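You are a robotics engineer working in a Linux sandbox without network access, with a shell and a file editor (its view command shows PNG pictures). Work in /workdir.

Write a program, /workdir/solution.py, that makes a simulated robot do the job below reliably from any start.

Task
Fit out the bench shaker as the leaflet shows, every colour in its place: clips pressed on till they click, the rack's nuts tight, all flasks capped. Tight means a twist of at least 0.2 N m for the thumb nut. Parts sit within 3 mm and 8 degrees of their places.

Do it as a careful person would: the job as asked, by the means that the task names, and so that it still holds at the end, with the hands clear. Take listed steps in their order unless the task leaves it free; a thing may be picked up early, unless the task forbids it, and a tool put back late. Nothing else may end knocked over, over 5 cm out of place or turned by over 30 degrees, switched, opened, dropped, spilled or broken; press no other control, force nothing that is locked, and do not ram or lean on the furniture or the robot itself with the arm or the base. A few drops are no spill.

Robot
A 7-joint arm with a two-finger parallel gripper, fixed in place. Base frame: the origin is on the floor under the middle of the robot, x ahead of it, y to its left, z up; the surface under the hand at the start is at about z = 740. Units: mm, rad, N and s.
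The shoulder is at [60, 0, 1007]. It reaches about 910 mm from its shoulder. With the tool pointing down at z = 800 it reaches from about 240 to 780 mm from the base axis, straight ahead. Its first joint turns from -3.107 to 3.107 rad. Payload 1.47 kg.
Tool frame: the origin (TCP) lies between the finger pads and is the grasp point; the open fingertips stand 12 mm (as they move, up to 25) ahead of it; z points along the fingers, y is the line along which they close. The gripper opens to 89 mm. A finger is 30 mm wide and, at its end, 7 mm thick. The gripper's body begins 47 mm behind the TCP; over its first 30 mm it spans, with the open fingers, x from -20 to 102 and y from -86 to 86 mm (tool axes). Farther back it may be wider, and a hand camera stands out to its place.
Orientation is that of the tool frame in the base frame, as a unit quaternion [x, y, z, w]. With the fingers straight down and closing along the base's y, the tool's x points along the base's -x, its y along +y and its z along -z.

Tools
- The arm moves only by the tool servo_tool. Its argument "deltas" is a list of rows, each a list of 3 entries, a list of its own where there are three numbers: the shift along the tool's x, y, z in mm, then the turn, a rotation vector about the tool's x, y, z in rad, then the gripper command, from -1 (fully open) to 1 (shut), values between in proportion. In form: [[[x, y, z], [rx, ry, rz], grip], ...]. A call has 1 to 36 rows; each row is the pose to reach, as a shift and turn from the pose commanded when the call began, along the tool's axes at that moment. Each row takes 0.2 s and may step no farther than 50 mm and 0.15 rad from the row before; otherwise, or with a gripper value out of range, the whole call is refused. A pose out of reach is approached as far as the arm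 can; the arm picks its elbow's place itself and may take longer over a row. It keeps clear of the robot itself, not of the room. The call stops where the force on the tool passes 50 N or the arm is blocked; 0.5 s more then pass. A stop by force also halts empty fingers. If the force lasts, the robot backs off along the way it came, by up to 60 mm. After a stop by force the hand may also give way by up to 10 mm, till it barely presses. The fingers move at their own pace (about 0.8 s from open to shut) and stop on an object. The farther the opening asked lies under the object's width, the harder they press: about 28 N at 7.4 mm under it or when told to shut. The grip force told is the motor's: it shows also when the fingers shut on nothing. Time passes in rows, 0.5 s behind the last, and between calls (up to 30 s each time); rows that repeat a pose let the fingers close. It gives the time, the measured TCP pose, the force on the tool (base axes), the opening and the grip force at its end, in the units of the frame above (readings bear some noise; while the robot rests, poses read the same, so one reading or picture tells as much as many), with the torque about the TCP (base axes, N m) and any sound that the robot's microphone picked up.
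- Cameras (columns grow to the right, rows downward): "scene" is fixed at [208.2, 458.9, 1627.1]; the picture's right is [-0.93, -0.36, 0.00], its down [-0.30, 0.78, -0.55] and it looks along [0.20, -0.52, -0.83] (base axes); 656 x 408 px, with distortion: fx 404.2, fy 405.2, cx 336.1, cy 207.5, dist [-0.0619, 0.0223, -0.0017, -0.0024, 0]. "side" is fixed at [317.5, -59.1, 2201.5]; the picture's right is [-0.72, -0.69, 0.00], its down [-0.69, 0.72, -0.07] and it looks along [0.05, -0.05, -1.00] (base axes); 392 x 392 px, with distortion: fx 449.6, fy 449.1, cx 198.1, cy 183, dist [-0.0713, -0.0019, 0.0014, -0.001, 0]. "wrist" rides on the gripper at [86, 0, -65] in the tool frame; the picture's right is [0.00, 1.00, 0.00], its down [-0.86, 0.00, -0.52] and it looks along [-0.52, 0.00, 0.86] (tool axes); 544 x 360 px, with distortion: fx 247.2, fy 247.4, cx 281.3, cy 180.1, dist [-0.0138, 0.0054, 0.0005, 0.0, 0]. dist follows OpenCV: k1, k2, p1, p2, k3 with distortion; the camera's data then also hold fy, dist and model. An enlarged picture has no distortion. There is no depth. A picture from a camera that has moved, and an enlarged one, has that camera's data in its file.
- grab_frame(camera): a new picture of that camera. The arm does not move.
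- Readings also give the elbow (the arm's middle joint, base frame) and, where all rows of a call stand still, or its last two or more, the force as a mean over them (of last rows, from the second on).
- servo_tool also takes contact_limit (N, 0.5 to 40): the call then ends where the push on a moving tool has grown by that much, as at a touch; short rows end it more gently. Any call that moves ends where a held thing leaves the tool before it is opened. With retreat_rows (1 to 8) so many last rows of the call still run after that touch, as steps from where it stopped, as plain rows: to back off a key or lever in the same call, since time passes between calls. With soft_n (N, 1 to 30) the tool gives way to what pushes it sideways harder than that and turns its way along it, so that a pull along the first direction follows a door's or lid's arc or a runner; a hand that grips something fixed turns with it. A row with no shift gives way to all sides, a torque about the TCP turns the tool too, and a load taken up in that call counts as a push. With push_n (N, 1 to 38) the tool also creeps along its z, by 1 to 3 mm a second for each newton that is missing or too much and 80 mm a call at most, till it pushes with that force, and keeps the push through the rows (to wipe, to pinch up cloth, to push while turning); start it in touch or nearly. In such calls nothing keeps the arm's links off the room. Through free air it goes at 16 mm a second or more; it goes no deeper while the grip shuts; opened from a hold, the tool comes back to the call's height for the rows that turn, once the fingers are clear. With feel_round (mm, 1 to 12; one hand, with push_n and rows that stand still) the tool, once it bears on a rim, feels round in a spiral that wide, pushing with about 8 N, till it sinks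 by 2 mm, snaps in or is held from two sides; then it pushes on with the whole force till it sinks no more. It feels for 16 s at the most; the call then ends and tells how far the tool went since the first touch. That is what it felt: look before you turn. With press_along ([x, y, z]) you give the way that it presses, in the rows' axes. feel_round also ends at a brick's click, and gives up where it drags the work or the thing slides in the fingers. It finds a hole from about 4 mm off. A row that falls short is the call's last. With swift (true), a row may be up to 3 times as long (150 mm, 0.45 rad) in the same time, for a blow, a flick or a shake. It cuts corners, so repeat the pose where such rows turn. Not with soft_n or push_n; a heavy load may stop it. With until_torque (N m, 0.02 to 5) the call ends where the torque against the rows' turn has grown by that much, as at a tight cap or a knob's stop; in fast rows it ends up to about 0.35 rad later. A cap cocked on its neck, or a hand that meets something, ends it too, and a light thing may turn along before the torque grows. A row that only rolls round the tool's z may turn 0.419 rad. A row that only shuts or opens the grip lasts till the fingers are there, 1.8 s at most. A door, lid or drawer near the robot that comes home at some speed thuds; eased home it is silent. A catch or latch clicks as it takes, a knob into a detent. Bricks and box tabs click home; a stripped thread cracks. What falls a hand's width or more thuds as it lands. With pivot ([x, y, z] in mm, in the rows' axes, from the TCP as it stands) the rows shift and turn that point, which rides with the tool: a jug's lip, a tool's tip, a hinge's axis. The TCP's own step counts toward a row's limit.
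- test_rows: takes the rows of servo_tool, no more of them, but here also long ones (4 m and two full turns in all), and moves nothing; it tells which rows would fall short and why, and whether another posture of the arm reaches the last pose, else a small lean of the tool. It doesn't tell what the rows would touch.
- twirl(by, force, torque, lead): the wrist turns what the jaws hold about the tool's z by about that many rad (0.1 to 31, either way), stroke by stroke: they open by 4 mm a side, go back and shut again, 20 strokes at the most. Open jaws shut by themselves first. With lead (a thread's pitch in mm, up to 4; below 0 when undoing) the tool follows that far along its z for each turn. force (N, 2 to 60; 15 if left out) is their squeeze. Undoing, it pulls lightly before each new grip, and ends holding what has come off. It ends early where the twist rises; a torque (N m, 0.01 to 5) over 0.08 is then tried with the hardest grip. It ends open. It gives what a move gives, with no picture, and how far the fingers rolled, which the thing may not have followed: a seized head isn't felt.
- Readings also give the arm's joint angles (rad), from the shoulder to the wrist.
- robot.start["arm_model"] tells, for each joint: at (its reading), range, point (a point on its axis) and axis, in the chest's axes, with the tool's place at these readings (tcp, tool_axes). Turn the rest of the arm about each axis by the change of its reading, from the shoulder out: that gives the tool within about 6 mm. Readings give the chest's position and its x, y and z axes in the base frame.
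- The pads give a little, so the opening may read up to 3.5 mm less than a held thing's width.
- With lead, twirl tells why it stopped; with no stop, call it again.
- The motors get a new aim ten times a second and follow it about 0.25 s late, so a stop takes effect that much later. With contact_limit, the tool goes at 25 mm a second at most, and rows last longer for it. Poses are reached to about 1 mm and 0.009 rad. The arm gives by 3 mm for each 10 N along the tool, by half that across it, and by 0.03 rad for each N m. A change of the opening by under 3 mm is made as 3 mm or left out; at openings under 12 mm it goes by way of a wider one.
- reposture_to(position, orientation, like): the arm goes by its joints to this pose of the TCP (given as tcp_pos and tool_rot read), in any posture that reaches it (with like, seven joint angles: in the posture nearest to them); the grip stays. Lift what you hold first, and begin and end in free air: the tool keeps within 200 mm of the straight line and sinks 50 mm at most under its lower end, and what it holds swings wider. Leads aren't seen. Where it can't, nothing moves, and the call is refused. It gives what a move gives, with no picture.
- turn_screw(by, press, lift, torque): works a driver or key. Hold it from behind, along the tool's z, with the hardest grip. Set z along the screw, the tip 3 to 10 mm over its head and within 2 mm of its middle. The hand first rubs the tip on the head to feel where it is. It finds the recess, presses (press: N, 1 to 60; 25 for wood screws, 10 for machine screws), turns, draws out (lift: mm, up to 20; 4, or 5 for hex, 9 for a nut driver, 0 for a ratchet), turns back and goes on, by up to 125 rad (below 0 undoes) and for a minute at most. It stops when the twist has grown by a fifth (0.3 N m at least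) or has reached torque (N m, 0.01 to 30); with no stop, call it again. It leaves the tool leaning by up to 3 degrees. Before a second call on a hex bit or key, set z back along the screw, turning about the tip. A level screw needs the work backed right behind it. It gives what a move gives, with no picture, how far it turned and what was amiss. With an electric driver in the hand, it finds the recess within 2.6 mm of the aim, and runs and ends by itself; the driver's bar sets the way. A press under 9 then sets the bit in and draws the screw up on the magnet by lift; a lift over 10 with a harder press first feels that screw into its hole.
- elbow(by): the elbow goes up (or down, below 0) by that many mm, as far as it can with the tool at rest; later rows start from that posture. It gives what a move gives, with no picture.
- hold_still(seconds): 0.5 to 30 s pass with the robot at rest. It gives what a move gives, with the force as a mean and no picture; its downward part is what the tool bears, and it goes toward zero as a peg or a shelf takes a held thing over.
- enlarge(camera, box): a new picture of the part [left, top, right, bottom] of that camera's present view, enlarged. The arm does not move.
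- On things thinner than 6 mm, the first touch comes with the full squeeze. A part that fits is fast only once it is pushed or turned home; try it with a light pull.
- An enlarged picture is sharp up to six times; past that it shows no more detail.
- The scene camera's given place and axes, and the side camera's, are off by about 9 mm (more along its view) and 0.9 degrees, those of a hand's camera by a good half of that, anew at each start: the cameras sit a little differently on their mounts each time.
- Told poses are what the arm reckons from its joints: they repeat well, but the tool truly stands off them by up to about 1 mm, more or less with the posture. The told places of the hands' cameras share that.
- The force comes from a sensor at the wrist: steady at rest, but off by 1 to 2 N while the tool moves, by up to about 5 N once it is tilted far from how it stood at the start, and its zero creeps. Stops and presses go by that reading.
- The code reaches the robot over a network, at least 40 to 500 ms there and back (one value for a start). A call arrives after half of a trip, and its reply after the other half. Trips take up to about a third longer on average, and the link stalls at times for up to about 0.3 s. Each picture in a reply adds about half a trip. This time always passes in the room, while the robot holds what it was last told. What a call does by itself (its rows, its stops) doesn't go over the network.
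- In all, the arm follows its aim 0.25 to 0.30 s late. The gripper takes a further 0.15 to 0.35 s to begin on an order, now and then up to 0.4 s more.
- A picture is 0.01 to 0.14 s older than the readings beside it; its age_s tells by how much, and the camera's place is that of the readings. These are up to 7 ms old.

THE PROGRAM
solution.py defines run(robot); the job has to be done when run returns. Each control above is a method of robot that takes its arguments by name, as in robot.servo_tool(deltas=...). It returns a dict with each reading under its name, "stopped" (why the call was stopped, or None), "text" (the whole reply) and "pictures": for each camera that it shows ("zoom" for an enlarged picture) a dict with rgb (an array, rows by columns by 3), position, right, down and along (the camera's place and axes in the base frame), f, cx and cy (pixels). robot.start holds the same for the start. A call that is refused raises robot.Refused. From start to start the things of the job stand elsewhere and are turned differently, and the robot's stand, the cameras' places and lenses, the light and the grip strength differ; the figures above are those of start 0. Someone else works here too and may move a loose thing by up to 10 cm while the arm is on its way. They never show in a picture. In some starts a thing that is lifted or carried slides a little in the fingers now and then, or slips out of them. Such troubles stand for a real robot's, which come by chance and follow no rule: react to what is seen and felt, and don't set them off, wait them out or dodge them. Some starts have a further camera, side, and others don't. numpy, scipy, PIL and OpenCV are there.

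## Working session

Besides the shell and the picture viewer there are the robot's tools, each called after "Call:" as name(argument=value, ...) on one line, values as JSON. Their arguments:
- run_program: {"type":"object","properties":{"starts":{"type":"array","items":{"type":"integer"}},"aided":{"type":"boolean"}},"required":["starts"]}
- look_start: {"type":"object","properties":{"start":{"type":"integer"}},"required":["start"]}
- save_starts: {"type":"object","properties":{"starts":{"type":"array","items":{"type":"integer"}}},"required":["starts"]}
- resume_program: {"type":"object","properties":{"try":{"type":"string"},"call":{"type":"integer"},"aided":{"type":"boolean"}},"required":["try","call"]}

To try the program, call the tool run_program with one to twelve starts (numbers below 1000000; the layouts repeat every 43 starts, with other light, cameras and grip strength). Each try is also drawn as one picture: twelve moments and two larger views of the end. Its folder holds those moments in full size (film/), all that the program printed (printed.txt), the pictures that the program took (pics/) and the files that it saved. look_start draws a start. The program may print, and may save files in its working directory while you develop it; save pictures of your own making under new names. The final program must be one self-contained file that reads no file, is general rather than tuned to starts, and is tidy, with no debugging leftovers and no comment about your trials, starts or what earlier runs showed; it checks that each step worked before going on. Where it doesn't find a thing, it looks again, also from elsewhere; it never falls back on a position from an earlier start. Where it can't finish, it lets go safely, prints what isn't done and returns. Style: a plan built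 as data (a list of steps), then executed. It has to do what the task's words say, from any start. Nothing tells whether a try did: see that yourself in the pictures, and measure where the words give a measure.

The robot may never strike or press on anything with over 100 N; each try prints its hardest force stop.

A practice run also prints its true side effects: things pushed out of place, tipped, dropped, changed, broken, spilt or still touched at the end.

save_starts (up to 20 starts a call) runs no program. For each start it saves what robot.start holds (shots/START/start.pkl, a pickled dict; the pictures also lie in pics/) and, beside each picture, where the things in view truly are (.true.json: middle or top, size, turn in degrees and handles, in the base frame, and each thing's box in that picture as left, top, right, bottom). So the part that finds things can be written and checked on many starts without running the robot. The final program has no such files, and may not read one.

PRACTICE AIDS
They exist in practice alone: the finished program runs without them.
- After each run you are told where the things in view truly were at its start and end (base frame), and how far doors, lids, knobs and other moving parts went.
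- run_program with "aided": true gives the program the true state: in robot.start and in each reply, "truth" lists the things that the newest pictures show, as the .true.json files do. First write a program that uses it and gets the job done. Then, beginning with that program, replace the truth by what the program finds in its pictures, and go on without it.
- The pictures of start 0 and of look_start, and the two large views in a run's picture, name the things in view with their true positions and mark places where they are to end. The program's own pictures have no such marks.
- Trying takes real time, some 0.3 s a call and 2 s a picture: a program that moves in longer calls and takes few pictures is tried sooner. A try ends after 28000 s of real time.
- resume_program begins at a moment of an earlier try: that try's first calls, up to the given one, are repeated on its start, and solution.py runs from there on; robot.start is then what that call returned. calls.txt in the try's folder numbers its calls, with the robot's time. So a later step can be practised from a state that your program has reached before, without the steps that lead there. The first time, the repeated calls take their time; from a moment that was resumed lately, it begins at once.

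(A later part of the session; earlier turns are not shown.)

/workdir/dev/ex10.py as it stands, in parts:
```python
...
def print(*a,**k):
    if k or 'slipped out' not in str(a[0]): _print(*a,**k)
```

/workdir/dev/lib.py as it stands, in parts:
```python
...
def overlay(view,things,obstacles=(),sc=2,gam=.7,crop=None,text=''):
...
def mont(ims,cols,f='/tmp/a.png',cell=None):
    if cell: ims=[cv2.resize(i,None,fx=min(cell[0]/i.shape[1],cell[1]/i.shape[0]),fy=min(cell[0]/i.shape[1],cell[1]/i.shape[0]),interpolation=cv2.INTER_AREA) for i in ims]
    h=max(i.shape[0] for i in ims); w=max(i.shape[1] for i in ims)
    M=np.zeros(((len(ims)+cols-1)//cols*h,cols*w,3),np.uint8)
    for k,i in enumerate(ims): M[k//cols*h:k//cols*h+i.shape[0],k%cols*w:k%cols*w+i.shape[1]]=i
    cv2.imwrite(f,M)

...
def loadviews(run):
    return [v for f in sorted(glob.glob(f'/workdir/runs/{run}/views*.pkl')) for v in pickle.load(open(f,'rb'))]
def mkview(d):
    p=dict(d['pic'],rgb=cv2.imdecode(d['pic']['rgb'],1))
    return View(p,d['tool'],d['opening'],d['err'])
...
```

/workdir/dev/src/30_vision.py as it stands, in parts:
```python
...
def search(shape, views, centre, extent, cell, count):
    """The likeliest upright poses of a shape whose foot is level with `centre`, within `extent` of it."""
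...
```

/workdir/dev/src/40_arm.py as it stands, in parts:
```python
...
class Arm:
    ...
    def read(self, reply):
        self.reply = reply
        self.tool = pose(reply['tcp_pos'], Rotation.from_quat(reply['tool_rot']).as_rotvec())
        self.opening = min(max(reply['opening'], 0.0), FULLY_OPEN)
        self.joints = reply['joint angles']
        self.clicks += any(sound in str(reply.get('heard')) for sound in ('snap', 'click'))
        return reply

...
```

Call:
run_program(starts=[45,47,51,52,55,57,59,60], aided=true)

```text
start 45: the program ran to its end; ended at 3259 s after 1188 calls; force stops 0; side effects: none; picture: runs/020_start45/film.png
truly, at the start (base frame, mm): shaker tube rack middle [158.0, 690.0, 760.0], turned 44.0 degrees; white culture tube middle [248.0, 677.0, 794.0], turned -46.0 degrees; orange culture tube middle [127.0, 560.0, 794.0], turned -46.0 degrees; purple culture tube middle [288.0, 715.0, 794.0], turned -46.0 degrees; pink culture tube middle [208.0, 638.0, 794.0], turned -46.0 degrees; black culture tube middle [167.0, 599.0, 794.0], turned -46.0 degrees; red taped flask middle [776.0, 221.0, 784.0], turned -45.0 degrees; red slip cap middle [174.0, 505.0, 756.0], turned -46.0 degrees; yellow taped flask middle [518.0, 182.0, 784.0], turned -45.0 degrees; yellow slip cap middle [256.0, 584.0, 756.0], turned -46.0 degrees; green taped flask middle [666.0, 331.0, 784.0], turned -45.0 degrees; green slip cap middle [647.0, 202.0, 756.0], turned -45.0 degrees; blue taped flask middle [628.0, 72.0, 784.0], turned -45.0 degrees; blue slip cap middle [215.0, 545.0, 756.0], turned -46.0 degrees; thumb nut middle [302.0, 629.0, 765.0], turned -46.0 degrees; thumb nut middle [343.0, 668.0, 765.0], turned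 -46.0 degrees
truly, at the end (base frame, mm): shaker tube rack middle [504.0, 503.0, 830.0], turned -46.0 degrees; white culture tube middle [464.0, 543.0, 869.0], turned -16.0 degrees; orange culture tube middle [484.0, 523.0, 869.0], turned -38.0 degrees; purple culture tube middle [504.0, 503.0, 869.0], turned -167.0 degrees; pink culture tube middle [523.0, 483.0, 869.0], turned -44.0 degrees; black culture tube middle [543.0, 464.0, 869.0], turned -76.0 degrees; red taped flask middle [354.0, 519.0, 862.0], turned 0.0 degrees; red slip cap middle [355.0, 520.0, 893.0], turned -106.0 degrees; yellow taped flask middle [409.0, 464.0, 862.0], turned -15.0 degrees; yellow slip cap middle [409.0, 465.0, 893.0], turned -68.0 degrees; green taped flask middle [464.0, 409.0, 862.0], turned -21.0 degrees; green slip cap middle [465.0, 409.0, 893.0], turned 39.0 degrees; blue taped flask middle [519.0, 354.0, 862.0], turned 162.0 degrees; blue slip cap middle [519.0, 354.0, 893.0], turned 29.0 degrees; thumb nut middle [438.0, 569.0, 840.0], turned 142.0 degrees; thumb nut middle [569.0, 438.0, 840.0], turned -32.0 degrees
mount the blue cap: the blue cap does not go down into its place
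mount the blue cap: the hand finds no way to move the blue cap
mount the blue cap: the blue cap does not go down into its place
the shaker is fitted out

start 47: the program ran to its end; ended at 2752 s after 971 calls; force stops 0; side effects: none; picture: runs/020_start47/film.png
truly, at the start (base frame, mm): shaker tube rack middle [177.0, 597.0, 760.0], turned 48.0 degrees; white culture tube middle [268.0, 590.0, 794.0], turned -42.0 degrees; orange culture tube middle [155.0, 466.0, 794.0], turned -42.0 degrees; purple culture tube middle [305.0, 632.0, 794.0], turned -42.0 degrees; pink culture tube middle [230.0, 549.0, 794.0], turned -42.0 degrees; black culture tube middle [192.0, 507.0, 794.0], turned -42.0 degrees; red taped flask middle [787.0, 105.0, 784.0], turned -42.0 degrees; red slip cap middle [205.0, 415.0, 756.0], turned -42.0 degrees; yellow taped flask middle [531.0, 54.0, 784.0], turned -42.0 degrees; yellow slip cap middle [282.0, 499.0, 756.0], turned -42.0 degrees; green taped flask middle [672.0, 210.0, 784.0], turned -42.0 degrees; green slip cap middle [659.0, 80.0, 756.0], turned -42.0 degrees; blue taped flask middle [646.0, -51.0, 784.0], turned -42.0 degrees; blue slip cap middle [244.0, 457.0, 756.0], turned -42.0 degrees; thumb nut middle [325.0, 546.0, 765.0], turned -42.0 degrees; thumb nut middle [363.0, 588.0, 765.0], turned -42.0 degrees
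truly, at the end (base frame, mm): shaker tube rack middle [539.0, 398.0, 830.0], turned -45.0 degrees; white culture tube middle [500.0, 437.0, 869.0], turned -25.0 degrees; orange culture tube middle [519.0, 417.0, 869.0], turned -87.0 degrees; purple culture tube middle [538.0, 397.0, 869.0], turned -41.0 degrees; pink culture tube middle [558.0, 378.0, 869.0], turned -32.0 degrees; black culture tube middle [578.0, 358.0, 869.0], turned -94.0 degrees; red taped flask middle [390.0, 413.0, 862.0], turned 13.0 degrees; red slip cap middle [389.0, 414.0, 893.0], turned -133.0 degrees; yellow taped flask middle [445.0, 359.0, 862.0], turned 64.0 degrees; yellow slip cap middle [328.0, 510.0, 758.0], turned 48.0 degrees; green taped flask middle [499.0, 303.0, 862.0], turned -27.0 degrees; green slip cap middle [500.0, 304.0, 893.0], turned -42.0 degrees; blue taped flask middle [555.0, 248.0, 862.0], turned -13.0 degrees; blue slip cap middle [555.0, 248.0, 893.0], turned -72.0 degrees; thumb nut middle [473.0, 463.0, 840.0], turned -67.0 degrees; thumb nut middle [605.0, 332.0, 840.0], turned -29.0 degrees
mount the yellow cap: the hand finds no way to move the yellow cap
mount the yellow cap: the hand finds no way to move the yellow cap
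mount the yellow cap: the hand finds no way to move the yellow cap
mount the yellow cap: the hand finds no way to move the yellow cap
mount the yellow cap: the hand finds no way to move the yellow cap
mount the yellow cap: the hand finds no way to move the yellow cap
mount the yellow cap: the hand finds no way to move the yellow cap
mount the yellow cap: the hand finds no way to move the yellow cap
mount the yellow cap: the hand finds no way to move the yellow cap
mount the yellow cap: the hand finds no way to move the yellow cap
mount the yellow cap: the hand finds no way to move the yellow cap
mount the yellow cap: the hand finds no way to move the yellow cap
mount the yellow cap: the hand finds no way to move the yellow cap
mount the yellow cap: the hand finds no way to move the yellow cap
mount the yellow cap: the hand finds no way to move the yellow cap
mount the yellow cap: the hand finds no way to move the yellow cap
mount the yellow cap: the hand finds no way to move the yellow cap
mount the yellow cap: the hand finds no way to move the yellow cap
mount the yellow cap: the hand finds no way to move the yellow cap
not done: mount the yellow cap

start 51: the program ran to its end; ended at 3106 s after 1027 calls; force stops 0; side effects: none; picture: runs/020_start51/film.png
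truly, at the start (base frame, mm): shaker tube rack middle [445.0, 242.0, 760.0], turned 1.0 degrees; white culture tube middle [502.0, 171.0, 794.0], turned -89.0 degrees; orange culture tube middle [334.0, 168.0, 794.0], turned -89.0 degrees; purple culture tube middle [558.0, 172.0, 794.0], turned -89.0 degrees; pink culture tube middle [446.0, 170.0, 794.0], turned -89.0 degrees; black culture tube middle [390.0, 169.0, 794.0], turned -89.0 degrees; red taped flask middle [555.0, -543.0, 784.0], turned -90.0 degrees; red slip cap middle [331.0, 96.0, 756.0], turned -89.0 degrees; yellow taped flask middle [345.0, -387.0, 784.0], turned -90.0 degrees; yellow slip cap middle [445.0, 98.0, 756.0], turned -89.0 degrees; green taped flask middle [555.0, -387.0, 784.0], turned -90.0 degrees; green slip cap middle [450.0, -465.0, 756.0], turned -90.0 degrees; blue taped flask middle [345.0, -543.0, 784.0], turned -90.0 degrees; blue slip cap middle [388.0, 97.0, 756.0], turned -89.0 degrees; thumb nut middle [509.0, 99.0, 765.0], turned -89.0 degrees; thumb nut middle [565.0, 100.0, 765.0], turned -89.0 degrees
truly, at the end (base frame, mm): shaker tube rack middle [562.0, -150.0, 830.0], turned -90.0 degrees; white culture tube middle [562.0, -94.0, 869.0], turned -63.0 degrees; orange culture tube middle [562.0, -122.0, 869.0], turned -134.0 degrees; purple culture tube middle [562.0, -150.0, 869.0], turned -135.0 degrees; pink culture tube middle [562.0, -178.0, 869.0], turned -149.0 degrees; black culture tube middle [562.0, -206.0, 869.0], turned -135.0 degrees; red taped flask middle [468.0, -33.0, 862.0], turned -42.0 degrees; red slip cap middle [653.0, 92.0, 754.0], turned -160.0 degrees; yellow taped flask middle [468.0, -111.0, 862.0], turned -147.0 degrees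; yellow slip cap middle [468.0, -111.0, 893.0], turned 164.0 degrees; green taped flask middle [468.0, -190.0, 862.0], turned -75.0 degrees; green slip cap middle [468.0, -189.0, 893.0], turned -90.0 degrees; blue taped flask middle [468.0, -268.0, 862.0], turned -49.0 degrees; blue slip cap middle [469.0, -267.0, 893.0], turned -139.0 degrees; thumb nut middle [562.0, -57.0, 840.0], turned -136.0 degrees; thumb nut middle [562.0, -243.0, 840.0], turned -142.0 degrees
mount the red cap: the hand finds no way to move the red cap
mount the red cap: the hand finds no way to move the red cap
mount the red cap: the hand finds no way to move the red cap
mount the red cap: the hand finds no way to move the red cap
mount the red cap: the hand finds no way to move the red cap
mount the red cap: the hand finds no way to move the red cap
mount the red cap: the hand finds no way to move the red cap
mount the red cap: the hand finds no way to move the red cap
mount the red cap: the hand finds no way to move the red cap
mount the red cap: the hand finds no way to move the red cap
mount the red cap: the hand finds no way to move the red cap
mount the red cap: the hand finds no way to move the red cap
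mount the red cap: the hand finds no way to move the red cap
mount the red cap: the hand finds no way to move the red cap
mount the red cap: the hand finds no way to move the red cap
mount the red cap: the hand finds no way to move the red cap
mount the red cap: the hand finds no way to move the red cap
mount the red cap: the hand finds no way to move the red cap
mount the red cap: the hand finds no way to move the red cap
not done: mount the red cap

start 52: the simulator could not run this start; take another

start 55: the program ran to its end; ended at 2554 s after 942 calls; force stops 0; side effects: none; picture: runs/020_start55/film.png
truly, at the start (base frame, mm): shaker tube rack middle [450.0, 342.0, 760.0], turned -1.0 degrees; white culture tube middle [505.0, 270.0, 794.0], turned -91.0 degrees; orange culture tube middle [337.0, 272.0, 794.0], turned -91.0 degrees; purple culture tube middle [561.0, 269.0, 794.0], turned -91.0 degrees; pink culture tube middle [449.0, 270.0, 794.0], turned -91.0 degrees; black culture tube middle [393.0, 271.0, 794.0], turned -91.0 degrees; red taped flask middle [534.0, -435.0, 784.0], turned -88.0 degrees; red slip cap middle [332.0, 200.0, 756.0], turned -91.0 degrees; yellow taped flask middle [319.0, -286.0, 784.0], turned -88.0 degrees; yellow slip cap middle [446.0, 198.0, 756.0], turned -91.0 degrees; green taped flask middle [529.0, -280.0, 784.0], turned -88.0 degrees; green slip cap middle [426.0, -361.0, 756.0], turned -88.0 degrees; blue taped flask middle [324.0, -442.0, 784.0], turned -88.0 degrees; blue slip cap middle [389.0, 199.0, 756.0], turned -91.0 degrees; thumb nut middle [510.0, 198.0, 765.0], turned -91.0 degrees; thumb nut middle [566.0, 197.0, 765.0], turned -91.0 degrees
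truly, at the end (base frame, mm): shaker tube rack middle [562.0, -51.0, 830.0], turned -90.0 degrees; white culture tube middle [563.0, 6.0, 869.0], turned -120.0 degrees; orange culture tube middle [561.0, -22.0, 869.0], turned -136.0 degrees; purple culture tube middle [562.0, -50.0, 869.0], turned -87.0 degrees; pink culture tube middle [562.0, -78.0, 869.0], turned -151.0 degrees; black culture tube middle [562.0, -106.0, 869.0], turned -136.0 degrees; red taped flask middle [467.0, 67.0, 862.0], turned -106.0 degrees; red slip cap middle [467.0, 67.0, 893.0], turned 133.0 degrees; yellow taped flask middle [468.0, -11.0, 862.0], turned -42.0 degrees; yellow slip cap middle [467.0, -11.0, 893.0], turned -165.0 degrees; green taped flask middle [469.0, -89.0, 862.0], turned 107.0 degrees; green slip cap middle [528.0, -90.0, 828.0], turned -124.0 degrees; blue taped flask middle [468.0, -167.0, 862.0], turned -58.0 degrees; blue slip cap middle [468.0, -167.0, 893.0], turned 138.0 degrees; thumb nut middle [562.0, 43.0, 840.0], turned 31.0 degrees; thumb nut middle [562.0, -143.0, 840.0], turned -145.0 degrees
mount the green flask: the green flask does not go down into its place
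mount the green cap: the hand finds no way to move the green cap
mount the green cap: the hand finds no way to move the green cap
mount the green cap: the hand finds no way to move the green cap
mount the green cap: the hand finds no way to move the green cap
mount the green cap: the hand finds no way to move the green cap
mount the green cap: the hand finds no way to move the green cap
mount the green cap: the hand finds no way to move the green cap
mount the green cap: the hand finds no way to move the green cap
mount the green cap: the hand finds no way to move the green cap
mount the green cap: the hand finds no way to move the green cap
mount the green cap: the hand finds no way to move the green cap
mount the green cap: the hand finds no way to move the green cap
mount the green cap: the hand finds no way to move the green cap
mount the green cap: the hand finds no way to move the green cap
mount the green cap: the hand finds no way to move the green cap
mount the green cap: the hand finds no way to move the green cap
mount the green cap: the hand finds no way to move the green cap
mount the green cap: the hand finds no way to move the green cap
mount the green cap: the hand finds no way to move the green cap
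not done: mount the green cap

start 57: the program ran to its end; ended at 2871 s after 685 calls; force stops 0; side effects: none; picture: runs/020_start57/film.png
truly, at the start (base frame, mm): shaker tube rack middle [450.0, 237.0, 760.0], turned 0.0 degrees; white culture tube middle [506.0, 165.0, 794.0], turned -90.0 degrees; orange culture tube middle [338.0, 165.0, 794.0], turned -90.0 degrees; purple culture tube middle [562.0, 165.0, 794.0], turned -90.0 degrees; pink culture tube middle [450.0, 165.0, 794.0], turned -90.0 degrees; black culture tube middle [394.0, 165.0, 794.0], turned -90.0 degrees; red taped flask middle [538.0, -543.0, 784.0], turned -89.0 degrees; red slip cap middle [334.0, 93.0, 756.0], turned -90.0 degrees; yellow taped flask middle [325.0, -391.0, 784.0], turned -89.0 degrees; yellow slip cap middle [448.0, 93.0, 756.0], turned -90.0 degrees; green taped flask middle [535.0, -387.0, 784.0], turned -89.0 degrees; green slip cap middle [431.0, -467.0, 756.0], turned -89.0 degrees; blue taped flask middle [328.0, -547.0, 784.0], turned -89.0 degrees; blue slip cap middle [391.0, 93.0, 756.0], turned -90.0 degrees; thumb nut middle [512.0, 93.0, 765.0], turned -90.0 degrees; thumb nut middle [568.0, 93.0, 765.0], turned -90.0 degrees
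truly, at the end (base frame, mm): shaker tube rack middle [562.0, -149.0, 830.0], turned -90.0 degrees; white culture tube middle [506.0, 165.0, 794.0], turned -90.0 degrees; orange culture tube middle [338.0, 165.0, 794.0], turned -90.0 degrees; purple culture tube middle [562.0, 165.0, 794.0], turned -90.0 degrees; pink culture tube middle [450.0, 165.0, 794.0], turned -90.0 degrees; black culture tube middle [394.0, 165.0, 794.0], turned -90.0 degrees; red taped flask middle [538.0, -543.0, 784.0], turned -89.0 degrees; red slip cap middle [334.0, 93.0, 756.0], turned -90.0 degrees; yellow taped flask middle [325.0, -391.0, 784.0], turned -89.0 degrees; yellow slip cap middle [448.0, 93.0, 756.0], turned -90.0 degrees; green taped flask middle [535.0, -387.0, 784.0], turned -89.0 degrees; green slip cap middle [431.0, -467.0, 756.0], turned -89.0 degrees; blue taped flask middle [328.0, -547.0, 784.0], turned -89.0 degrees; blue slip cap middle [391.0, 93.0, 756.0], turned -90.0 degrees; thumb nut middle [562.0, -57.0, 840.0], turned -131.0 degrees; thumb nut middle [562.0, -243.0, 840.0], turned -128.0 degrees
CRASH  part.colour, part.middle))
       ~~~~~~~~~^^^^^^^^^^^^^^^^^^^^^^^^^^^^^^^^^^^^^^
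  File "solution.py", line 1923, in hunt
    if r is None: raise RuntimeError(f'NOT FOUND {colour} {shape.name}')
                  ^^^^^^^^^^^^^^^^^^^^^^^^^^^^^^^^^^^^^^^^^^^^^^^^^^^^^^
RuntimeError: NOT FOUND  clip

start 59: the program ran to its end; ended at 3146 s after 1266 calls; force stops 0; side effects: none; picture: runs/020_start59/film.png
truly, at the start (base frame, mm): shaker tube rack middle [500.0, 287.0, 760.0], turned 0.0 degrees; white culture tube middle [556.0, 215.0, 794.0], turned -90.0 degrees; orange culture tube middle [388.0, 215.0, 794.0], turned -90.0 degrees; purple culture tube middle [612.0, 215.0, 794.0], turned -90.0 degrees; pink culture tube middle [500.0, 215.0, 794.0], turned -90.0 degrees; black culture tube middle [444.0, 215.0, 794.0], turned -90.0 degrees; red taped flask middle [605.0, -493.0, 784.0], turned -90.0 degrees; red slip cap middle [384.0, 143.0, 756.0], turned -90.0 degrees; yellow taped flask middle [395.0, -337.0, 784.0], turned -90.0 degrees; yellow slip cap middle [498.0, 143.0, 756.0], turned -90.0 degrees; green taped flask middle [605.0, -337.0, 784.0], turned -90.0 degrees; green slip cap middle [500.0, -415.0, 756.0], turned -90.0 degrees; blue taped flask middle [395.0, -493.0, 784.0], turned -90.0 degrees; blue slip cap middle [441.0, 143.0, 756.0], turned -90.0 degrees; thumb nut middle [562.0, 143.0, 765.0], turned -90.0 degrees; thumb nut middle [618.0, 143.0, 765.0], turned -90.0 degrees
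truly, at the end (base frame, mm): shaker tube rack middle [612.0, -101.0, 830.0], turned -90.0 degrees; white culture tube middle [612.0, -44.0, 869.0], turned -120.0 degrees; orange culture tube middle [612.0, -72.0, 869.0], turned 165.0 degrees; purple culture tube middle [612.0, -101.0, 869.0], turned -123.0 degrees; pink culture tube middle [489.0, 195.0, 753.0], turned -145.0 degrees; black culture tube middle [536.0, 154.0, 753.0], turned 16.0 degrees; red taped flask middle [517.0, 17.0, 862.0], turned -45.0 degrees; red slip cap middle [382.0, 146.0, 756.0], turned -90.0 degrees; yellow taped flask middle [518.0, -61.0, 862.0], turned -60.0 degrees; yellow slip cap middle [518.0, -61.0, 893.0], turned -35.0 degrees; green taped flask middle [518.0, -139.0, 862.0], turned -49.0 degrees; green slip cap middle [519.0, -139.0, 893.0], turned 1.0 degrees; blue taped flask middle [518.0, -216.0, 862.0], turned -57.0 degrees; blue slip cap middle [517.0, -216.0, 893.0], turned -105.0 degrees; thumb nut middle [612.0, -7.0, 840.0], turned -111.0 degrees; thumb nut middle [612.0, -193.0, 840.0], turned -117.0 degrees
mount the pink tube: the pink tube does not go down into its place
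mount the pink tube: the hand finds no way to move the pink tube
mount the pink tube: the hand finds no way to move the pink tube
mount the pink tube: the hand finds no way to move the pink tube
mount the pink tube: the hand finds no way to move the pink tube
mount the pink tube: the hand finds no way to move the pink tube
mount the pink tube: the hand finds no way to move the pink tube
mount the pink tube: the hand finds no way to move the pink tube
mount the pink tube: the hand finds no way to move the pink tube
mount the yellow cap: the fingers have not got round the yellow cap
mount the yellow cap: the fingers have not got round the yellow cap
mount the red cap: the hand finds no way to move the red cap
mount the red cap: the hand finds no way to move the red cap
mount the red cap: the hand finds no way to move the red cap
mount the red cap: the hand finds no way to move the red cap
mount the red cap: the hand finds no way to move the red cap
mount the red cap: the hand finds no way to move the red cap
mount the red cap: the hand finds no way to move the red cap
mount the red cap: the hand finds no way to move the red cap
mount the red cap: the hand finds no way to move the red cap
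mount the red cap: the hand finds no way to move the red cap
CRASH ^^^^^^^^^^^
  File "solution.py", line 1182, in judge
    part.quality *= min(support / (0.25 * len(views) * len(shape.edges(np.array([0, 300, 300.0])))), 1)
                        ~~~~~~~~^~~~~~~~~~~~~~~~~~~~~~~~~~~~~~~~~~~~~~~~~~~~~~~~~~~~~~~~~~~~~~~~~~~
ZeroDivisionError: float division by zero

start 60: the program ran to its end; ended at 1892 s after 706 calls; force stops 0; side effects: none; picture: runs/020_start60/film.png
truly, at the start (base frame, mm): shaker tube rack middle [221.0, 628.0, 760.0], turned 43.0 degrees; white culture tube middle [311.0, 614.0, 794.0], turned -47.0 degrees; orange culture tube middle [189.0, 499.0, 794.0], turned -47.0 degrees; purple culture tube middle [352.0, 653.0, 794.0], turned -47.0 degrees; pink culture tube middle [270.0, 576.0, 794.0], turned -47.0 degrees; black culture tube middle [229.0, 538.0, 794.0], turned -47.0 degrees; red taped flask middle [830.0, 154.0, 784.0], turned -40.0 degrees; red slip cap middle [235.0, 444.0, 756.0], turned -47.0 degrees; yellow taped flask middle [575.0, 94.0, 784.0], turned -40.0 degrees; yellow slip cap middle [318.0, 522.0, 756.0], turned -47.0 degrees; green taped flask middle [711.0, 255.0, 784.0], turned -40.0 degrees; green slip cap middle [703.0, 124.0, 756.0], turned -40.0 degrees; blue taped flask middle [694.0, -7.0, 784.0], turned -40.0 degrees; blue slip cap middle [276.0, 483.0, 756.0], turned -47.0 degrees; thumb nut middle [365.0, 566.0, 765.0], turned -47.0 degrees; thumb nut middle [405.0, 604.0, 765.0], turned -47.0 degrees
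truly, at the end (base frame, mm): shaker tube rack middle [662.0, 501.0, 756.0], turned -52.0 degrees; white culture tube middle [311.0, 614.0, 794.0], turned -47.0 degrees; orange culture tube middle [189.0, 499.0, 794.0], turned -47.0 degrees; purple culture tube middle [352.0, 653.0, 794.0], turned -47.0 degrees; pink culture tube middle [270.0, 576.0, 794.0], turned -47.0 degrees; black culture tube middle [229.0, 538.0, 794.0], turned -47.0 degrees; red taped flask middle [426.0, 449.0, 862.0], turned 4.0 degrees; red slip cap middle [427.0, 449.0, 893.0], turned -77.0 degrees; yellow taped flask middle [481.0, 394.0, 862.0], turned 28.0 degrees; yellow slip cap middle [481.0, 394.0, 893.0], turned -31.0 degrees; green taped flask middle [536.0, 338.0, 862.0], turned -26.0 degrees; green slip cap middle [536.0, 339.0, 893.0], turned -12.0 degrees; blue taped flask middle [591.0, 284.0, 862.0], turned -1.0 degrees; blue slip cap middle [591.0, 284.0, 893.0], turned -82.0 degrees; thumb nut middle [365.0, 566.0, 765.0], turned -47.0 degrees; thumb nut middle [405.0, 604.0, 765.0], turned -47.0 degrees
mount the rack: the rack does not go down into its place
mount the rack: the rack is not where it was
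mount the rack: the rack is not where it was
mount the rack: the rack is not where it was
mount the rack: the fingers have not got round the rack
mount the rack: the hand finds no way to move the rack
mount the rack: the hand finds no way to move the rack
mount the rack: the hand finds no way to move the rack
mount the rack: the hand finds no way to move the rack
mount the rack: the hand finds no way to move the rack
mount the rack: the hand finds no way to move the rack
mount the rack: the hand finds no way to move the rack
mount the rack: the hand finds no way to move the rack
mount the rack: the hand finds no way to move the rack
mount the rack: the hand finds no way to move the rack
mount the rack: the hand finds no way to move the rack
mount the rack: the hand finds no way to move the rack
mount the rack: the hand finds no way to move the rack
mount the rack: the hand finds no way to move the rack
not done: mount the rack, mount the nut, tighten the nut, mount the nut, tighten the nut, mount the black tube, mount the pink tube, mount the purple tube, mount the orange tube, mount the white tube
```

```bash
cd /workdir && cat > dev/drops.py <<'E'
import sys,re,glob
for f in sorted(glob.glob(f'/workdir/runs/{sys.argv[1]}*/log.txt')):
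    print('==',f.split('/')[-2]); cur=None; out=[]; last=''
    for l in open(f):
        m=re.match(r'\[(\d+) #(\d+) v(-?\d+)\] +(.*)',l)
        if not m: continue
        t=re.sub(r' +',' ',re.sub(r'(\d)\.\d*',r'\1',m[4]) if not m[4].startswith('found') else m[4])
        if t.startswith('====='):
            if t!=last and cur: print(cur[:int(sys.argv[2]) if len(sys.argv)>2 else 260]); cur=None
            last=t
        elif t.startswith('DROP'): cur=(cur or '')+f'v{m[3]} '+re.sub(r' \d+ \d+ \[ ?',' [',t[5:])
        elif cur and t.startswith('found'): q=re.search(r' (0\.\d+) .*?tilt (\d+)(.*tilt (\d+))?',t); cur+=f' >q{q[1]} t{q[2]}'+(f'/{q[4]}' if q[4] and abs(int(q[4])-int(q[2]))>3 else '')
        elif cur and t.startswith('move'): q=re.search(r'cost (\d+) lean (-?\d+).*tilt (\d+)',t); cur+=f' m{q[1]},{q[2]}'+(f'>{q[3]}' if q[3]!='0' else '')
        elif cur and t.startswith('TROUBLE') and 'slipped' not in t:
            x=' !'+t[8:].replace('the ','')[:24]
            if not cur.endswith(x): cur+=f' #{m[2]}'+x
        elif cur and t.startswith('touched'): cur+=' T'
    if cur: print(cur[:260])
E
python3 dev/drops.py 020
```

```text
== 020_start45
v22 nut [22 171 10] >q0.69 t0 m19,15
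v41 nut [14 157 17] >q0.68 t100 m24,-80 m35,-80>80 >q0.64 t80 m13,75
v73 clip [-46 -149 21] >q0.82 t0 m0,-0
v112 pink tube [7 79 12] >q0.84 t1 m2,-0
v136 orange tube [-123 263 -27] >q0.75 t0 m1,-0
v166 green flask [20 -151 17] >q0.84 t0 m0,-0
v181 blue flask [-34 -148 40] >q0.62 t95 m29,-100
v196 blue cap [-0 56 69 ] >q0.87 t180 m91,175>105 >q0.79 t90 m25,100 #865 !blue cap does not go dow m25,100>90 >q0.67 t89 m14,85 m14,-85 m14,-85 m14,-85 m16,-65 m17,-65 m17,60 m18,-35 m18,-35 m19,-35 #902 !hand finds no way to mov m14,85 m14,-85 m14,-85 m14,-8
v252 green cap [21 -245 -47] >q0.87 t0 m1,-0
v267 yellow cap [-54 222 -49] >q0.86 t0 m1,-0
== 020_start47
v18 rack [34 8 34] >q0.88 t6 m1,-0
v33 nut [-6 -51 18] >q0.73 t1 m0,-0v43 nut [0 -80 18] >q0.76 t0 m0,-0
v67 clip [-53 -177 13] >q0.86 t0 m16,-0
v107 black tube [-116 322 -30] >q0.73 t1 m0,-0
v124 pink tube [-24 274 -36 ] >q0.71 t1 m1,-0
v141 purple tube [22 151 11] >q0.75 t0 m1,-0
v161 white tube [19 216 -43] >q0.74 t0 m1,-0
v176 red flask [-26 -304 -54] >q0.88 t0 m0,-0
v191 yellow flask [-42 -28 41] >q0.74 t78 m10,75
v226 yellow cap [-16 206 -12] >q0.82 t90 #930 !hand finds no way to mov
== 020_start51
v31 nut [-0 243 -34] >q0.62 t155 m46,145>105 >q0.7 t80 m11,-80 T
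v55 clip [-27 86 20] >q0.82 t0 m0,-0
v119 white tube [22 144 12] >q0.8 t0 m1,-0 T
v134 red flask [8 -353 -54] >q0.89 t0 m0,-0
v149 yellow flask [-39 15 42] >q0.64 t93 m65,145>102 >q0.65 t101 m16,100
v178 blue flask [-131 -320 -54] >q0.87 t0 m0,-0
v193 blue cap [-66 214 -27] >q0.78 t0 m6,-0
v208 green cap [6 -211 -14] >q0.92 t0 m5,5
v223 yellow cap [26 146 36] >q0.9 t0 m1,-0 T
v238 red cap [-21 117 99] >q0.78 t90 #1006 !hand finds no way to mov
== 020_start52
v24 nut [-8 72 17] >q0.7 t0 m0,-0
v50 clip [-52 -208 -7] >q0.86 t0 m18,-0
v68 clip [-43 -148 21] >q0.85 t0 m0,-0 T
v98 black tube [0 82 13] >q0.61 t1 m0,-0
v113 pink tube [14 207 -43] >q0.57 t88 #487 !hand finds no way to mov
v167 green cap [-19 -58 100] >q0.78 t92/88 m16,90 #732 !green cap does not go do m29,89>90 >q0.82 t90 m17,-45
v197 yellow cap [-32 49 100] >q0.73 t90 #819 !hand finds no way to mov
== 020_start55
v31 nut [2 222 -33] >q0.65 t0 m0,-0v41 nut [50 94 34] >q0.64 t89 m15,-80
v100 purple tube [13 119 12] >q0.8 t0 m1,-0 T
v127 red flask [-36 -211 1] >q0.83 t0 m0,-0
v149 green flask [21 -164 16] >q0.62 t99 m24,95 #656 !green flask does not go  m31,97>20 m31,97>20 m31,97>20 >q0.85 t0 m0,-0 T
v192 blue cap [4 48 72] >q0.8 t0 m11,10
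v207 green cap [-30 -55 107] >q0.67 t90 #838 !hand finds no way to mov
v224 red cap [-74 247 -52] >q0.87 t0 m1,-0
== 020_start57
v31 nut [0 190 -6] >q0.61 t47 m24,75
v70 clip [-49 -175 16]
== 020_start59
v24 nut [-5 -71 18] >q0.69 t0 m0,-0v34 nut [49 -94 32] >q0.75 t25 m3,-0
v97 pink tube [38 -21 51] >q0.78 t82 m45,-80 m51,-85 T T #460 !pink tube does not go do m26,-68 T >q0.54 t89 #510 !hand finds no way to mov
v136 purple tube [39 289 -20] >q0.72 t1 m0,-0
v151 orange tube [9 90 12] >q0.86 t1 m1,-0
v183 green flask [-21 -57 41 ] >q0.62 t101 m42,85
v198 blue flask [-146 -353 -55] >q0.83 t0 m0,-0
v220 green cap [-2 -83 84] >q0.81 t0 m16,-0
v257 yellow cap [33 226 -22] >q0.77 t90 m28,100 m28,100
== 020_start60
v17 rack [-48 376 -1] >q0.79 t0 m17,-15 #119 !rack does not go down in m11,-15 >q0.71 t90/95 m70,25>40 #160 !rack is not where it was m62,10>40 #165 !rack is not where it was m57,-0>40 #170 !rack is not where it was m56,-0>40 >q0.62 t92 #191 !fingers have not 
v85 yellow flask [12 -105 40] >q0.89 t0 m0,-0
v107 blue flask [-21 -213 -11] >q0.88 t0 m0,-0
v122 blue cap [17 214 -12] >q0.76 t0 m15,-0
v142 yellow cap [-6 83 57] >q0.9 t0 m23,-0
v157 red cap [-133 229 -52] >q0.84 t0 m1,-0
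```

```bash
cd /workdir && cat > /tmp/t4.py <<'E'
exec(open('/workdir/dev/lib.py').read())
ims=[]
for run,idx in (('47',(227,231)),('51',(239,243)),('52',(114,118,198,202)),('55',(208,212)),('57',(71,72,73,74))):
    V=loadviews('020_start'+run)
    for i in idx: ims.append(overlay(mkview(V[i]),[],sc=1,text=f"{run} {i} {V[i]['by']}"))
    del V
mont(ims,4,cell=(420,280))
E
python3 /tmp/t4.py; grep -A8 DROP runs/020_start57/log.txt | tail -6 | cut -c1-220; tail -3 runs/020_start52/log.txt | cut -c1-200
```

```text
[1085 #301 v74] fallen [('clip', 0.41, [484.0, -314.0, 770.0], 47), ('clip', 0.39, [544.0, -323.0, 771.0], 89), ('clip', 0.36, [393.0, -275.0, 764.0], 94), ('clip', 0.36, [396.0, -263.0, 769.0], 91)]
[1142 #313 v78] fallen [('clip', 0.32, [484.0, -323.0, 770.0], 87), ('clip', 0.31, [485.0, -304.0, 767.0], 93), ('clip', 0.31, [481.0, -323.0, 777.0], 65), ('clip', 0.3, [483.0, -314.0, 771.0], 47)]
[1196 #325 v82] fallen [('clip', 0.31, [542.0, -325.0, 769.0], 89), ('clip', 0.28, [562.0, -315.0, 766.0], 103), ('clip', 0.28, [568.0, -310.0, 767.0], 100), ('clip', 0.28, [558.0, -306.0, 767.0], 107)]
[1253 #337 v86] fallen [('clip', 0.32, [396.0, -263.0, 766.0], 88), ('clip', 0.28, [394.0, -254.0, 767.0], 92), ('clip', 0.24, [392.0, -268.0, 786.0], 132), ('clip', 0.24, [396.0, -267.0, 775.0], 97)]
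[1307 #349 v90] fallen [('clip', 0.45, [394.0, -266.0, 769.0], 86), ('clip', 0.44, [399.0, -260.0, 815.0], 68), ('clip', 0.42, [400.0, -271.0, 780.0], 97), ('clip', 0.39, [407.0, -270.0, 820.0], 102)]
[1364 #361 v94] fallen [('clip', 0.37, [394.0, -262.0, 766.0], 92), ('clip', 0.33, [408.0, -268.0, 823.0], 83), ('clip', 0.3, [399.0, -268.0, 794.0], 113), ('clip', 0.29, [395.0, -243.0, 768.0], 90)]
[2336 #819 v205] TROUBLE the hand finds no way to move the yellow cap
[2336 #819 v205] ===== mount the red cap
[2336 #819 v205] move red cap cost 1.9 lean -0.0 gcost 0.0 from [138.  -0.  -0.  -0.] to [173.   0.  -0.   0.] place [-42.  117.   66.5] tilt 0.0Traceback (most recent call last):
  File "/tmp/t4.py", line 5, in <module>
    for i in idx: ims.append(overlay(mkview(V[i]),[],sc=1,text=f"{run} {i} {V[i]['by']}"))
                                            ~^^^
IndexError: list index out of range
```

View /tmp/a.png

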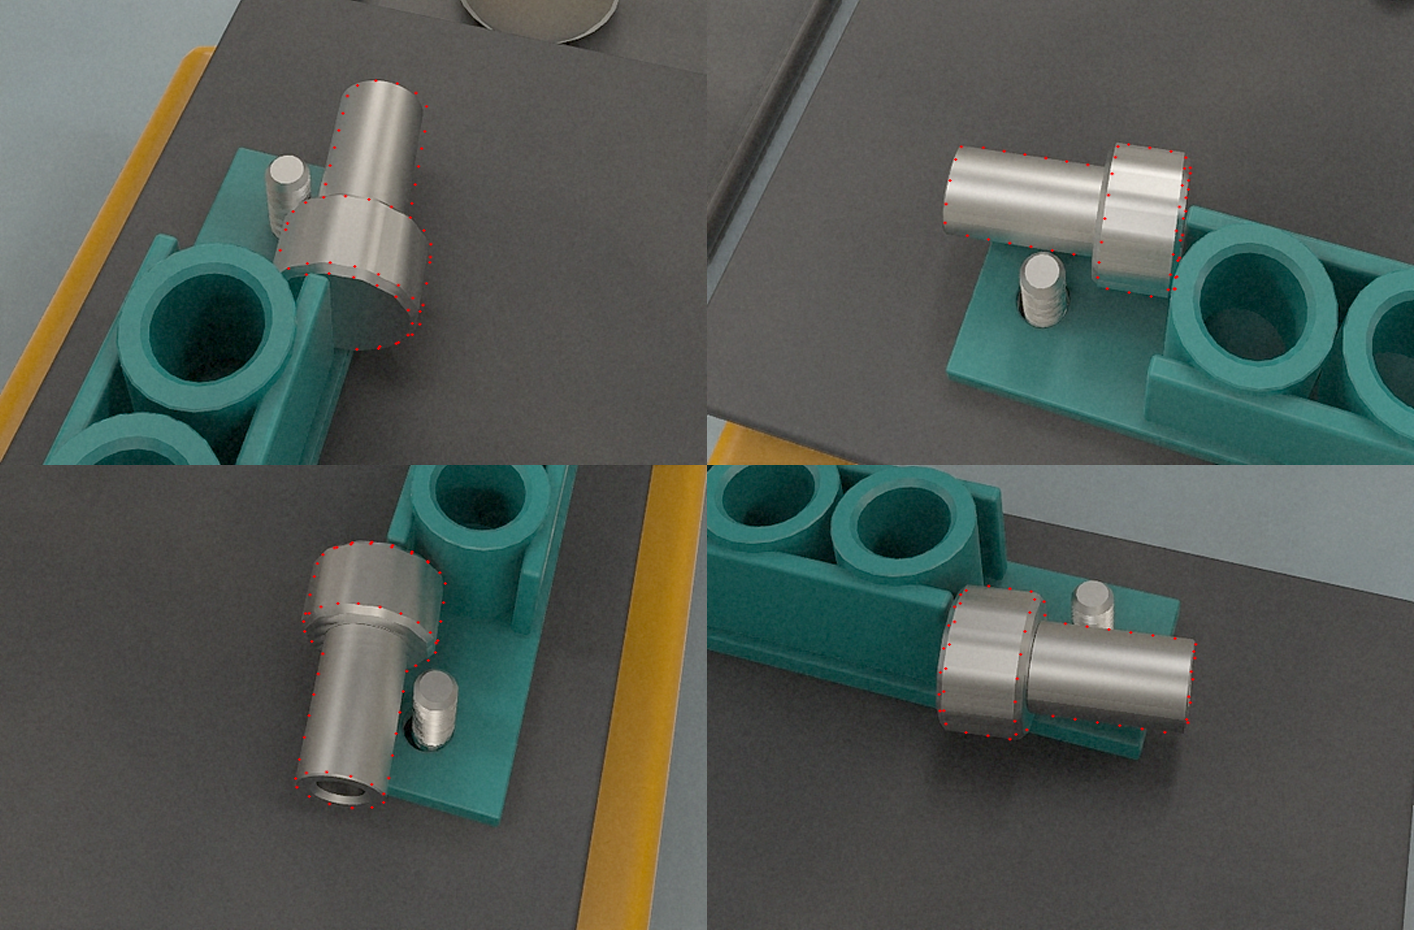

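```bash
cd /workdir && sed -i "s/('52',(114,118,198,202)),/('59',(130,258)),/" /tmp/t4.py && python3 /tmp/t4.py
```

```text
(no output)
```

View /tmp/a.png

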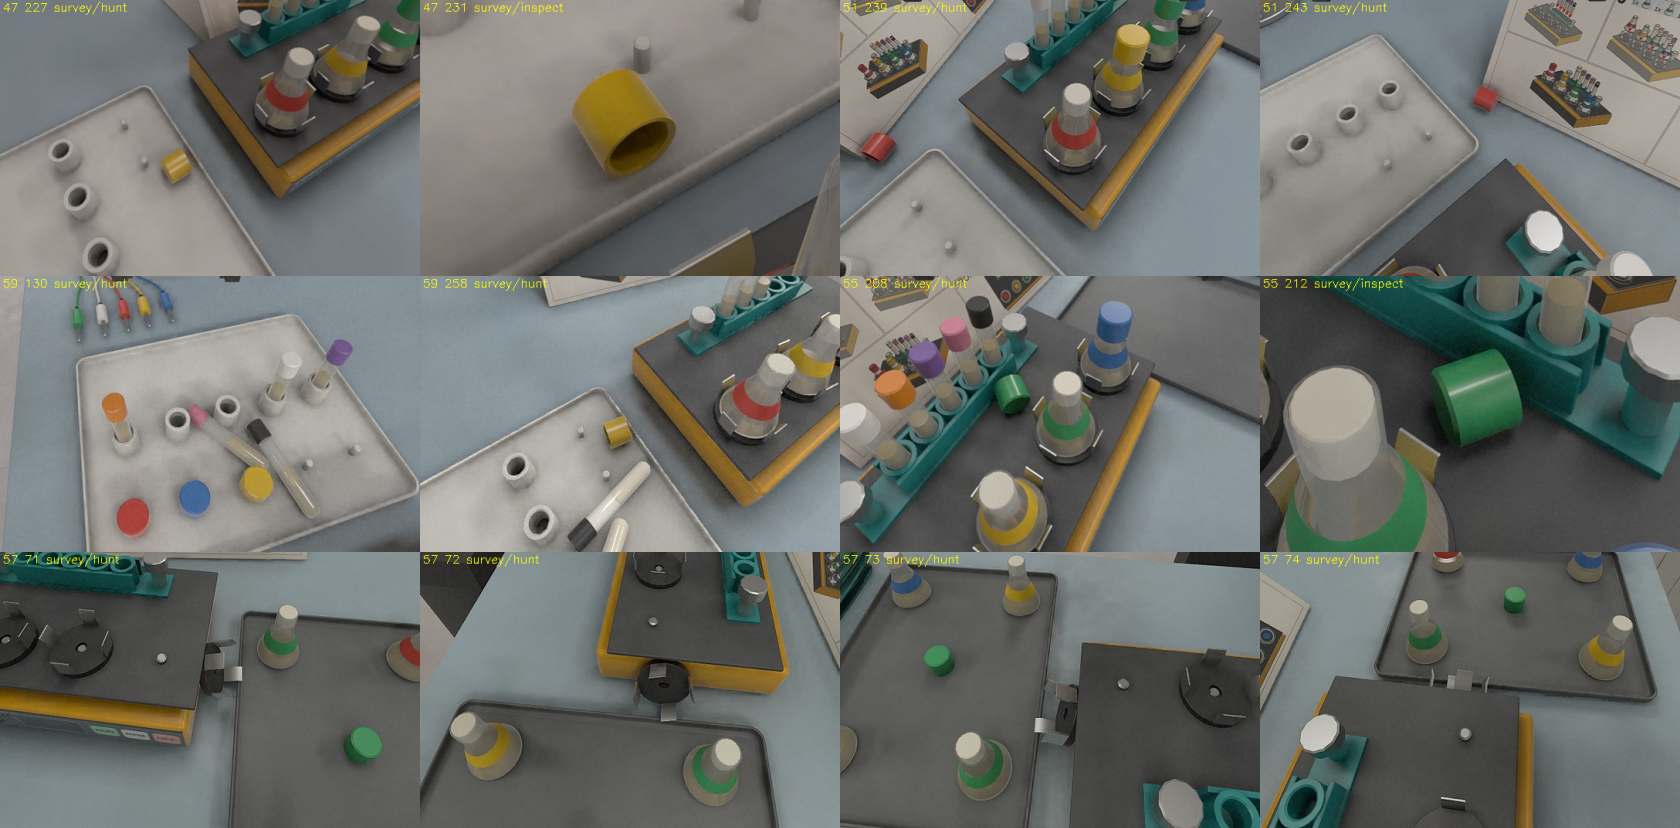

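```bash
cd /workdir && cat > dev/part.sh <<'E'
#!/bin/bash
# part.sh run first last : log lines between two call numbers
awk -v a=$2 -v b=$3 '{n=$2; sub(/#/,"",n); if(n+0>=a && n+0<=b) print}' /workdir/runs/$1/log.txt | sed -E 's/array//g; s/ +/ /g; s/: the force on the tool changed by as much( a)?//; s/servo_tool//; s/contact_limit/cl/; s/None F None op None//; s/\(1 is at the shoulder\)//; s/row ([0-9]+)(, [0-9]+)+/row \1../' | cut -c1-${4:-190}
E
chmod +x dev/part.sh; dev/part.sh 020_start59 432 480; echo; dev/part.sh 020_start55 625 657 | grep -v shaker
```

```text
[1305 #432 v109] shaker q 0.69 moved [ 1.1 -0.53 0.21] 0.27
[1305 #432 v109] off [ 1.23 0.93 36.38]
[1307 #434 v110] load pink tube q 0.48 0.49 (([0. , 0. , 0.1]), ([-0. , 0.4, 0. ])) (([-2.6, 0.1, 3.4]), ([-0. , 7.8, -0. ]))
[1307 #435 v111] shaker q 0.67 moved [-0.08 0.2 0.2 ] 0.02
[1307 #435 v111] off [ 0.08 -0.01 32.96]
[1313 #437 v111]  {'cl': 8.0} stopped in row 14 [611.4, -147.8, 932.7] F [0.2, 0.1, 0.7] op 18.5 []
[1314 #438 v111] down [-1.2 -0.22 10.2 ] [0.3, 0.5, 0.6] [-0.23, -0.03, -0.01]
[1316 #440 v112] load pink tube q 0.22 0.61 (([1.2, 0. , 1.8]), ([-0. , -0.7, 0. ])) (([ 7.2, 0.8, -1. ]), ([-0. , -6.3, 0. ]))
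[1316 #441 v113] shaker q 0.37 moved [1.4 0.5 0.08] 0.22
[1316 #441 v113] off [ 8.15 0.24 32.41]
[1319 #443 v114] load pink tube q 0.51 0.58 (([-0. , 0.3, -0.5]), ([-0. , -1.5, 0. ])) (([ 0.5, 0.3, -3.8]), ([ -0. , -12.6, 0. ]))
[1319 #444 v115] shaker q 0.38 moved [ 0.02 -0.02 0. ] -0.03
[1319 #444 v115] off [19.98 0.88 36.28]
[1321 #446 v116] load pink tube q 0.49 0.5 (([-0.2, 0.1, 2.6]), ([ 0., 2., -0.])) (([ 3.4, -0.2, 3.2]), ([ 0. , 12.6, 0. ]))
[1321 #447 v117] shaker q 0.45 moved [-0.94 -0.35 -0.12] -0.05
[1321 #447 v117] off [ 0. -0.25 32.18]
[1325 #449 v117]  {'cl': 8.0} stopped in row 4 [613.5, -142.9, 967.8] F [0.5, 0.3, 1.8] op 18.5 []
[1326 #450 v117] down [-0.08 -0.81 33.5 ] [0.4, 0.3, 2.1] [-0.21, -0.03, -0.01]
[1328 #452 v118] load pink tube q 0.42 0.44 (([-0.2, -0.4, -1. ]), ([ 0., -0., -0.])) (([-0.8, -0.4, -1.4]), ([ 0. , -3.5, -0. ]))
[1328 #453 v119] shaker q 0.46 moved [0.14 0.15 0.02] -0.09
[1328 #453 v119] off [-1.04 0.56 39.49]
[1330 #455 v120] load pink tube q 0.41 0.43 (([ 0.3, 0.3, -0.5]), ([-0. , 0.1, 0. ])) (([ 4.9, -0.3, -3. ]), ([-0. , 7.1, -0. ]))
[1330 #456 v121] shaker q 0.44 moved [-0.21 0.07 0.08] 0.01
[1330 #456 v121] off [-0.27 -0.02 33.48]
[1334 #458 v121]  {'cl': 8.0} stopped in row 4 [613.6, -141.2, 965.8] F [0.3, 0.0, 0.9] op 18.5 []
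[1335 #459 v121] down [ 0.15 -0.26 31.74] [0.3, 0.1, 1.0] [-0.18, -0.02, 0.0]
[1336 #460 v121] TROUBLE the pink tube does not go down into its place
[1338 #461 v121] ASIDE pink tube [ 611.52 -126.94 858.48]
[1338 #461 v121] move pink tube cost 26.1 lean -68.0 gcost 0.0 from [104. -0. -68. 0.] to [108. -0. -68. 0.] place [-115.15 313.75 -69.59] tilt 0.0
[1380 #464 v121]  {'cl': 5} stopped in row 16 [592.0, 10.0, 954.2] F [0.2, 0.2, 0.5] op 18.9 []
[1381 #465 v121] touched None [0.1, -0.1, 0.6]
[1400 #470 v122] load pink tube q 0.11 0.18 (([ 0.1, -0.6, 0.3]), ([-0. , -1.4, 0. ])) (([ 1.3, -0.1, -5.3]), ([-0., 4., -0.]))
[1400 #470 v122] off [ 0.18 0.57 38.77]
[1407 #472 v122] down [ 0.15 -0.14 -5.17] [1.4, -1.7, 1.5] [-0.24, -0.24, -0.05]

[1727 #628 v158] hover green flask q 0.67 off [-1.73 -0.21 1.32] true-est [0.7, 0.2, -2.1] tilt 102
[1732 #631 v159] low green flask q 0.65 off [-0.55 -0.01 1.46] tool off [-1.79 0.73 0.78]
[1734 #632 v159] grip 22.0 27.7 [-0.3, -0.6, 1.3]
[1753 #636 v160] load green flask q 0.63 0.62 (([-1.6, 0.1, 1.9]), ([-0. , -2.1, 0. ])) (([-1.9, 0.1, 2.2]), ([-0. , -2.3, 0. ]))
[1753 #637 v161] off [-0.61 -0.35 31.8 ]
[1754 #638 v161]  {'cl': 4} [448.5, -82.8, 919.4] F [0.5, 0.1, 0.9] op 22.0 ['out of reach, approached as far as the arm can: row 2 (row 2: joint 5, 7 at its end ; short by 3.0 mm and 0.017 
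[1756 #639 v161]  {'cl': 8.0} [448.5, -81.5, 903.5] F [0.4, -0.3, 1.0] op 22.0 ['out of reach, approached as far as the arm can: row 8 (row 8: joint 5, 7 at its end ; short by 4.0 mm and 0.0
[1756 #639 v161] down [ 1.5 2.19 14.15] [0.4, -0.3, 1.0] [0.05, 0.15, 0.03]
[1758 #641 v162] load green flask q 0.62 0.63 (([-0.3, -0. , 0.3]), ([-0. , -0.2, 0. ])) (([-0.4, -0. , 0.3]), ([ 0. , -0.2, -0. ]))
[1758 #642 v163] off [ 1.09 -1.64 32.84]
[1760 #643 v163]  {'cl': 4} [446.9, -81.9, 922.5] F [0.3, -0.3, 1.1] op 22.0 ['out of reach, approached as far as the arm can: row 1 (row 1: joint 5, 7 at its end ; short by 4.0 mm and 0.017
[1760 #644 v164] load green flask q 0.64 0.63 (([-0.1, 0. , 0.1]), ([ 0. , -0.2, -0. ])) (([-0.1, 0. , 0.1]), ([ 0., -0., -0.]))
[1760 #645 v165] off [ 1.24 -1.47 32.93]
[1761 #647 v166] load green flask q 0.63 0.62 (([-0., -0., 0.]), ([ 0., -0., -0.])) (([-0., -0., -0.]), ([ 0. , 0.2, -0. ]))
[1761 #648 v167] off [-0.07 0.26 27.7 ]
[1764 #650 v167]  {'cl': 8.0} [447.8, -81.4, 911.2] F [0.1, -0.4, 1.2] op 22.0 ['out of reach, approached as far as the arm can: row 3 (row 3: joint 5, 7 at its end ; short by 3.0 mm and 0.0
[1764 #650 v167] down [ 0.6 1.69 22.4 ] [0.1, -0.4, 1.2] [0.05, 0.18, 0.05]
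[1766 #652 v168] load green flask q 0.63 0.62 (([-0., 0., 0.]), ([ 0., -0., -0.])) (([ 0., 0., -0.]), ([ 0. , 0.2, -0. ]))
[1766 #653 v169] off [ 0.69 -0.67 32.31]
[1769 #655 v169]  {'cl': 8.0} [447.1, -82.2, 911.6] F [0.0, -0.4, 1.1] op 22.0 ['out of reach, approached as far as the arm can: row 3 (row 3: joint 5, 7 at its end ; short by 3.0 mm and 0.0
[1769 #655 v169] down [-0.54 0.52 22.83] [0.0, -0.4, 1.1] [0.05, 0.17, 0.05]
[1771 #656 v169] TROUBLE the green flask does not go down into its place
[1772 #657 v169] ASIDE green flask [467.43 -87.58 853.62]
[1772 #657 v169] move green flask cost 31.4 lean 97.0 gcost 0.0 from [177. -0. 97. -0.] to [190. -0. 77. -0.] place [ 6.69 -339.82 -59.7 ] tilt 20.0
```

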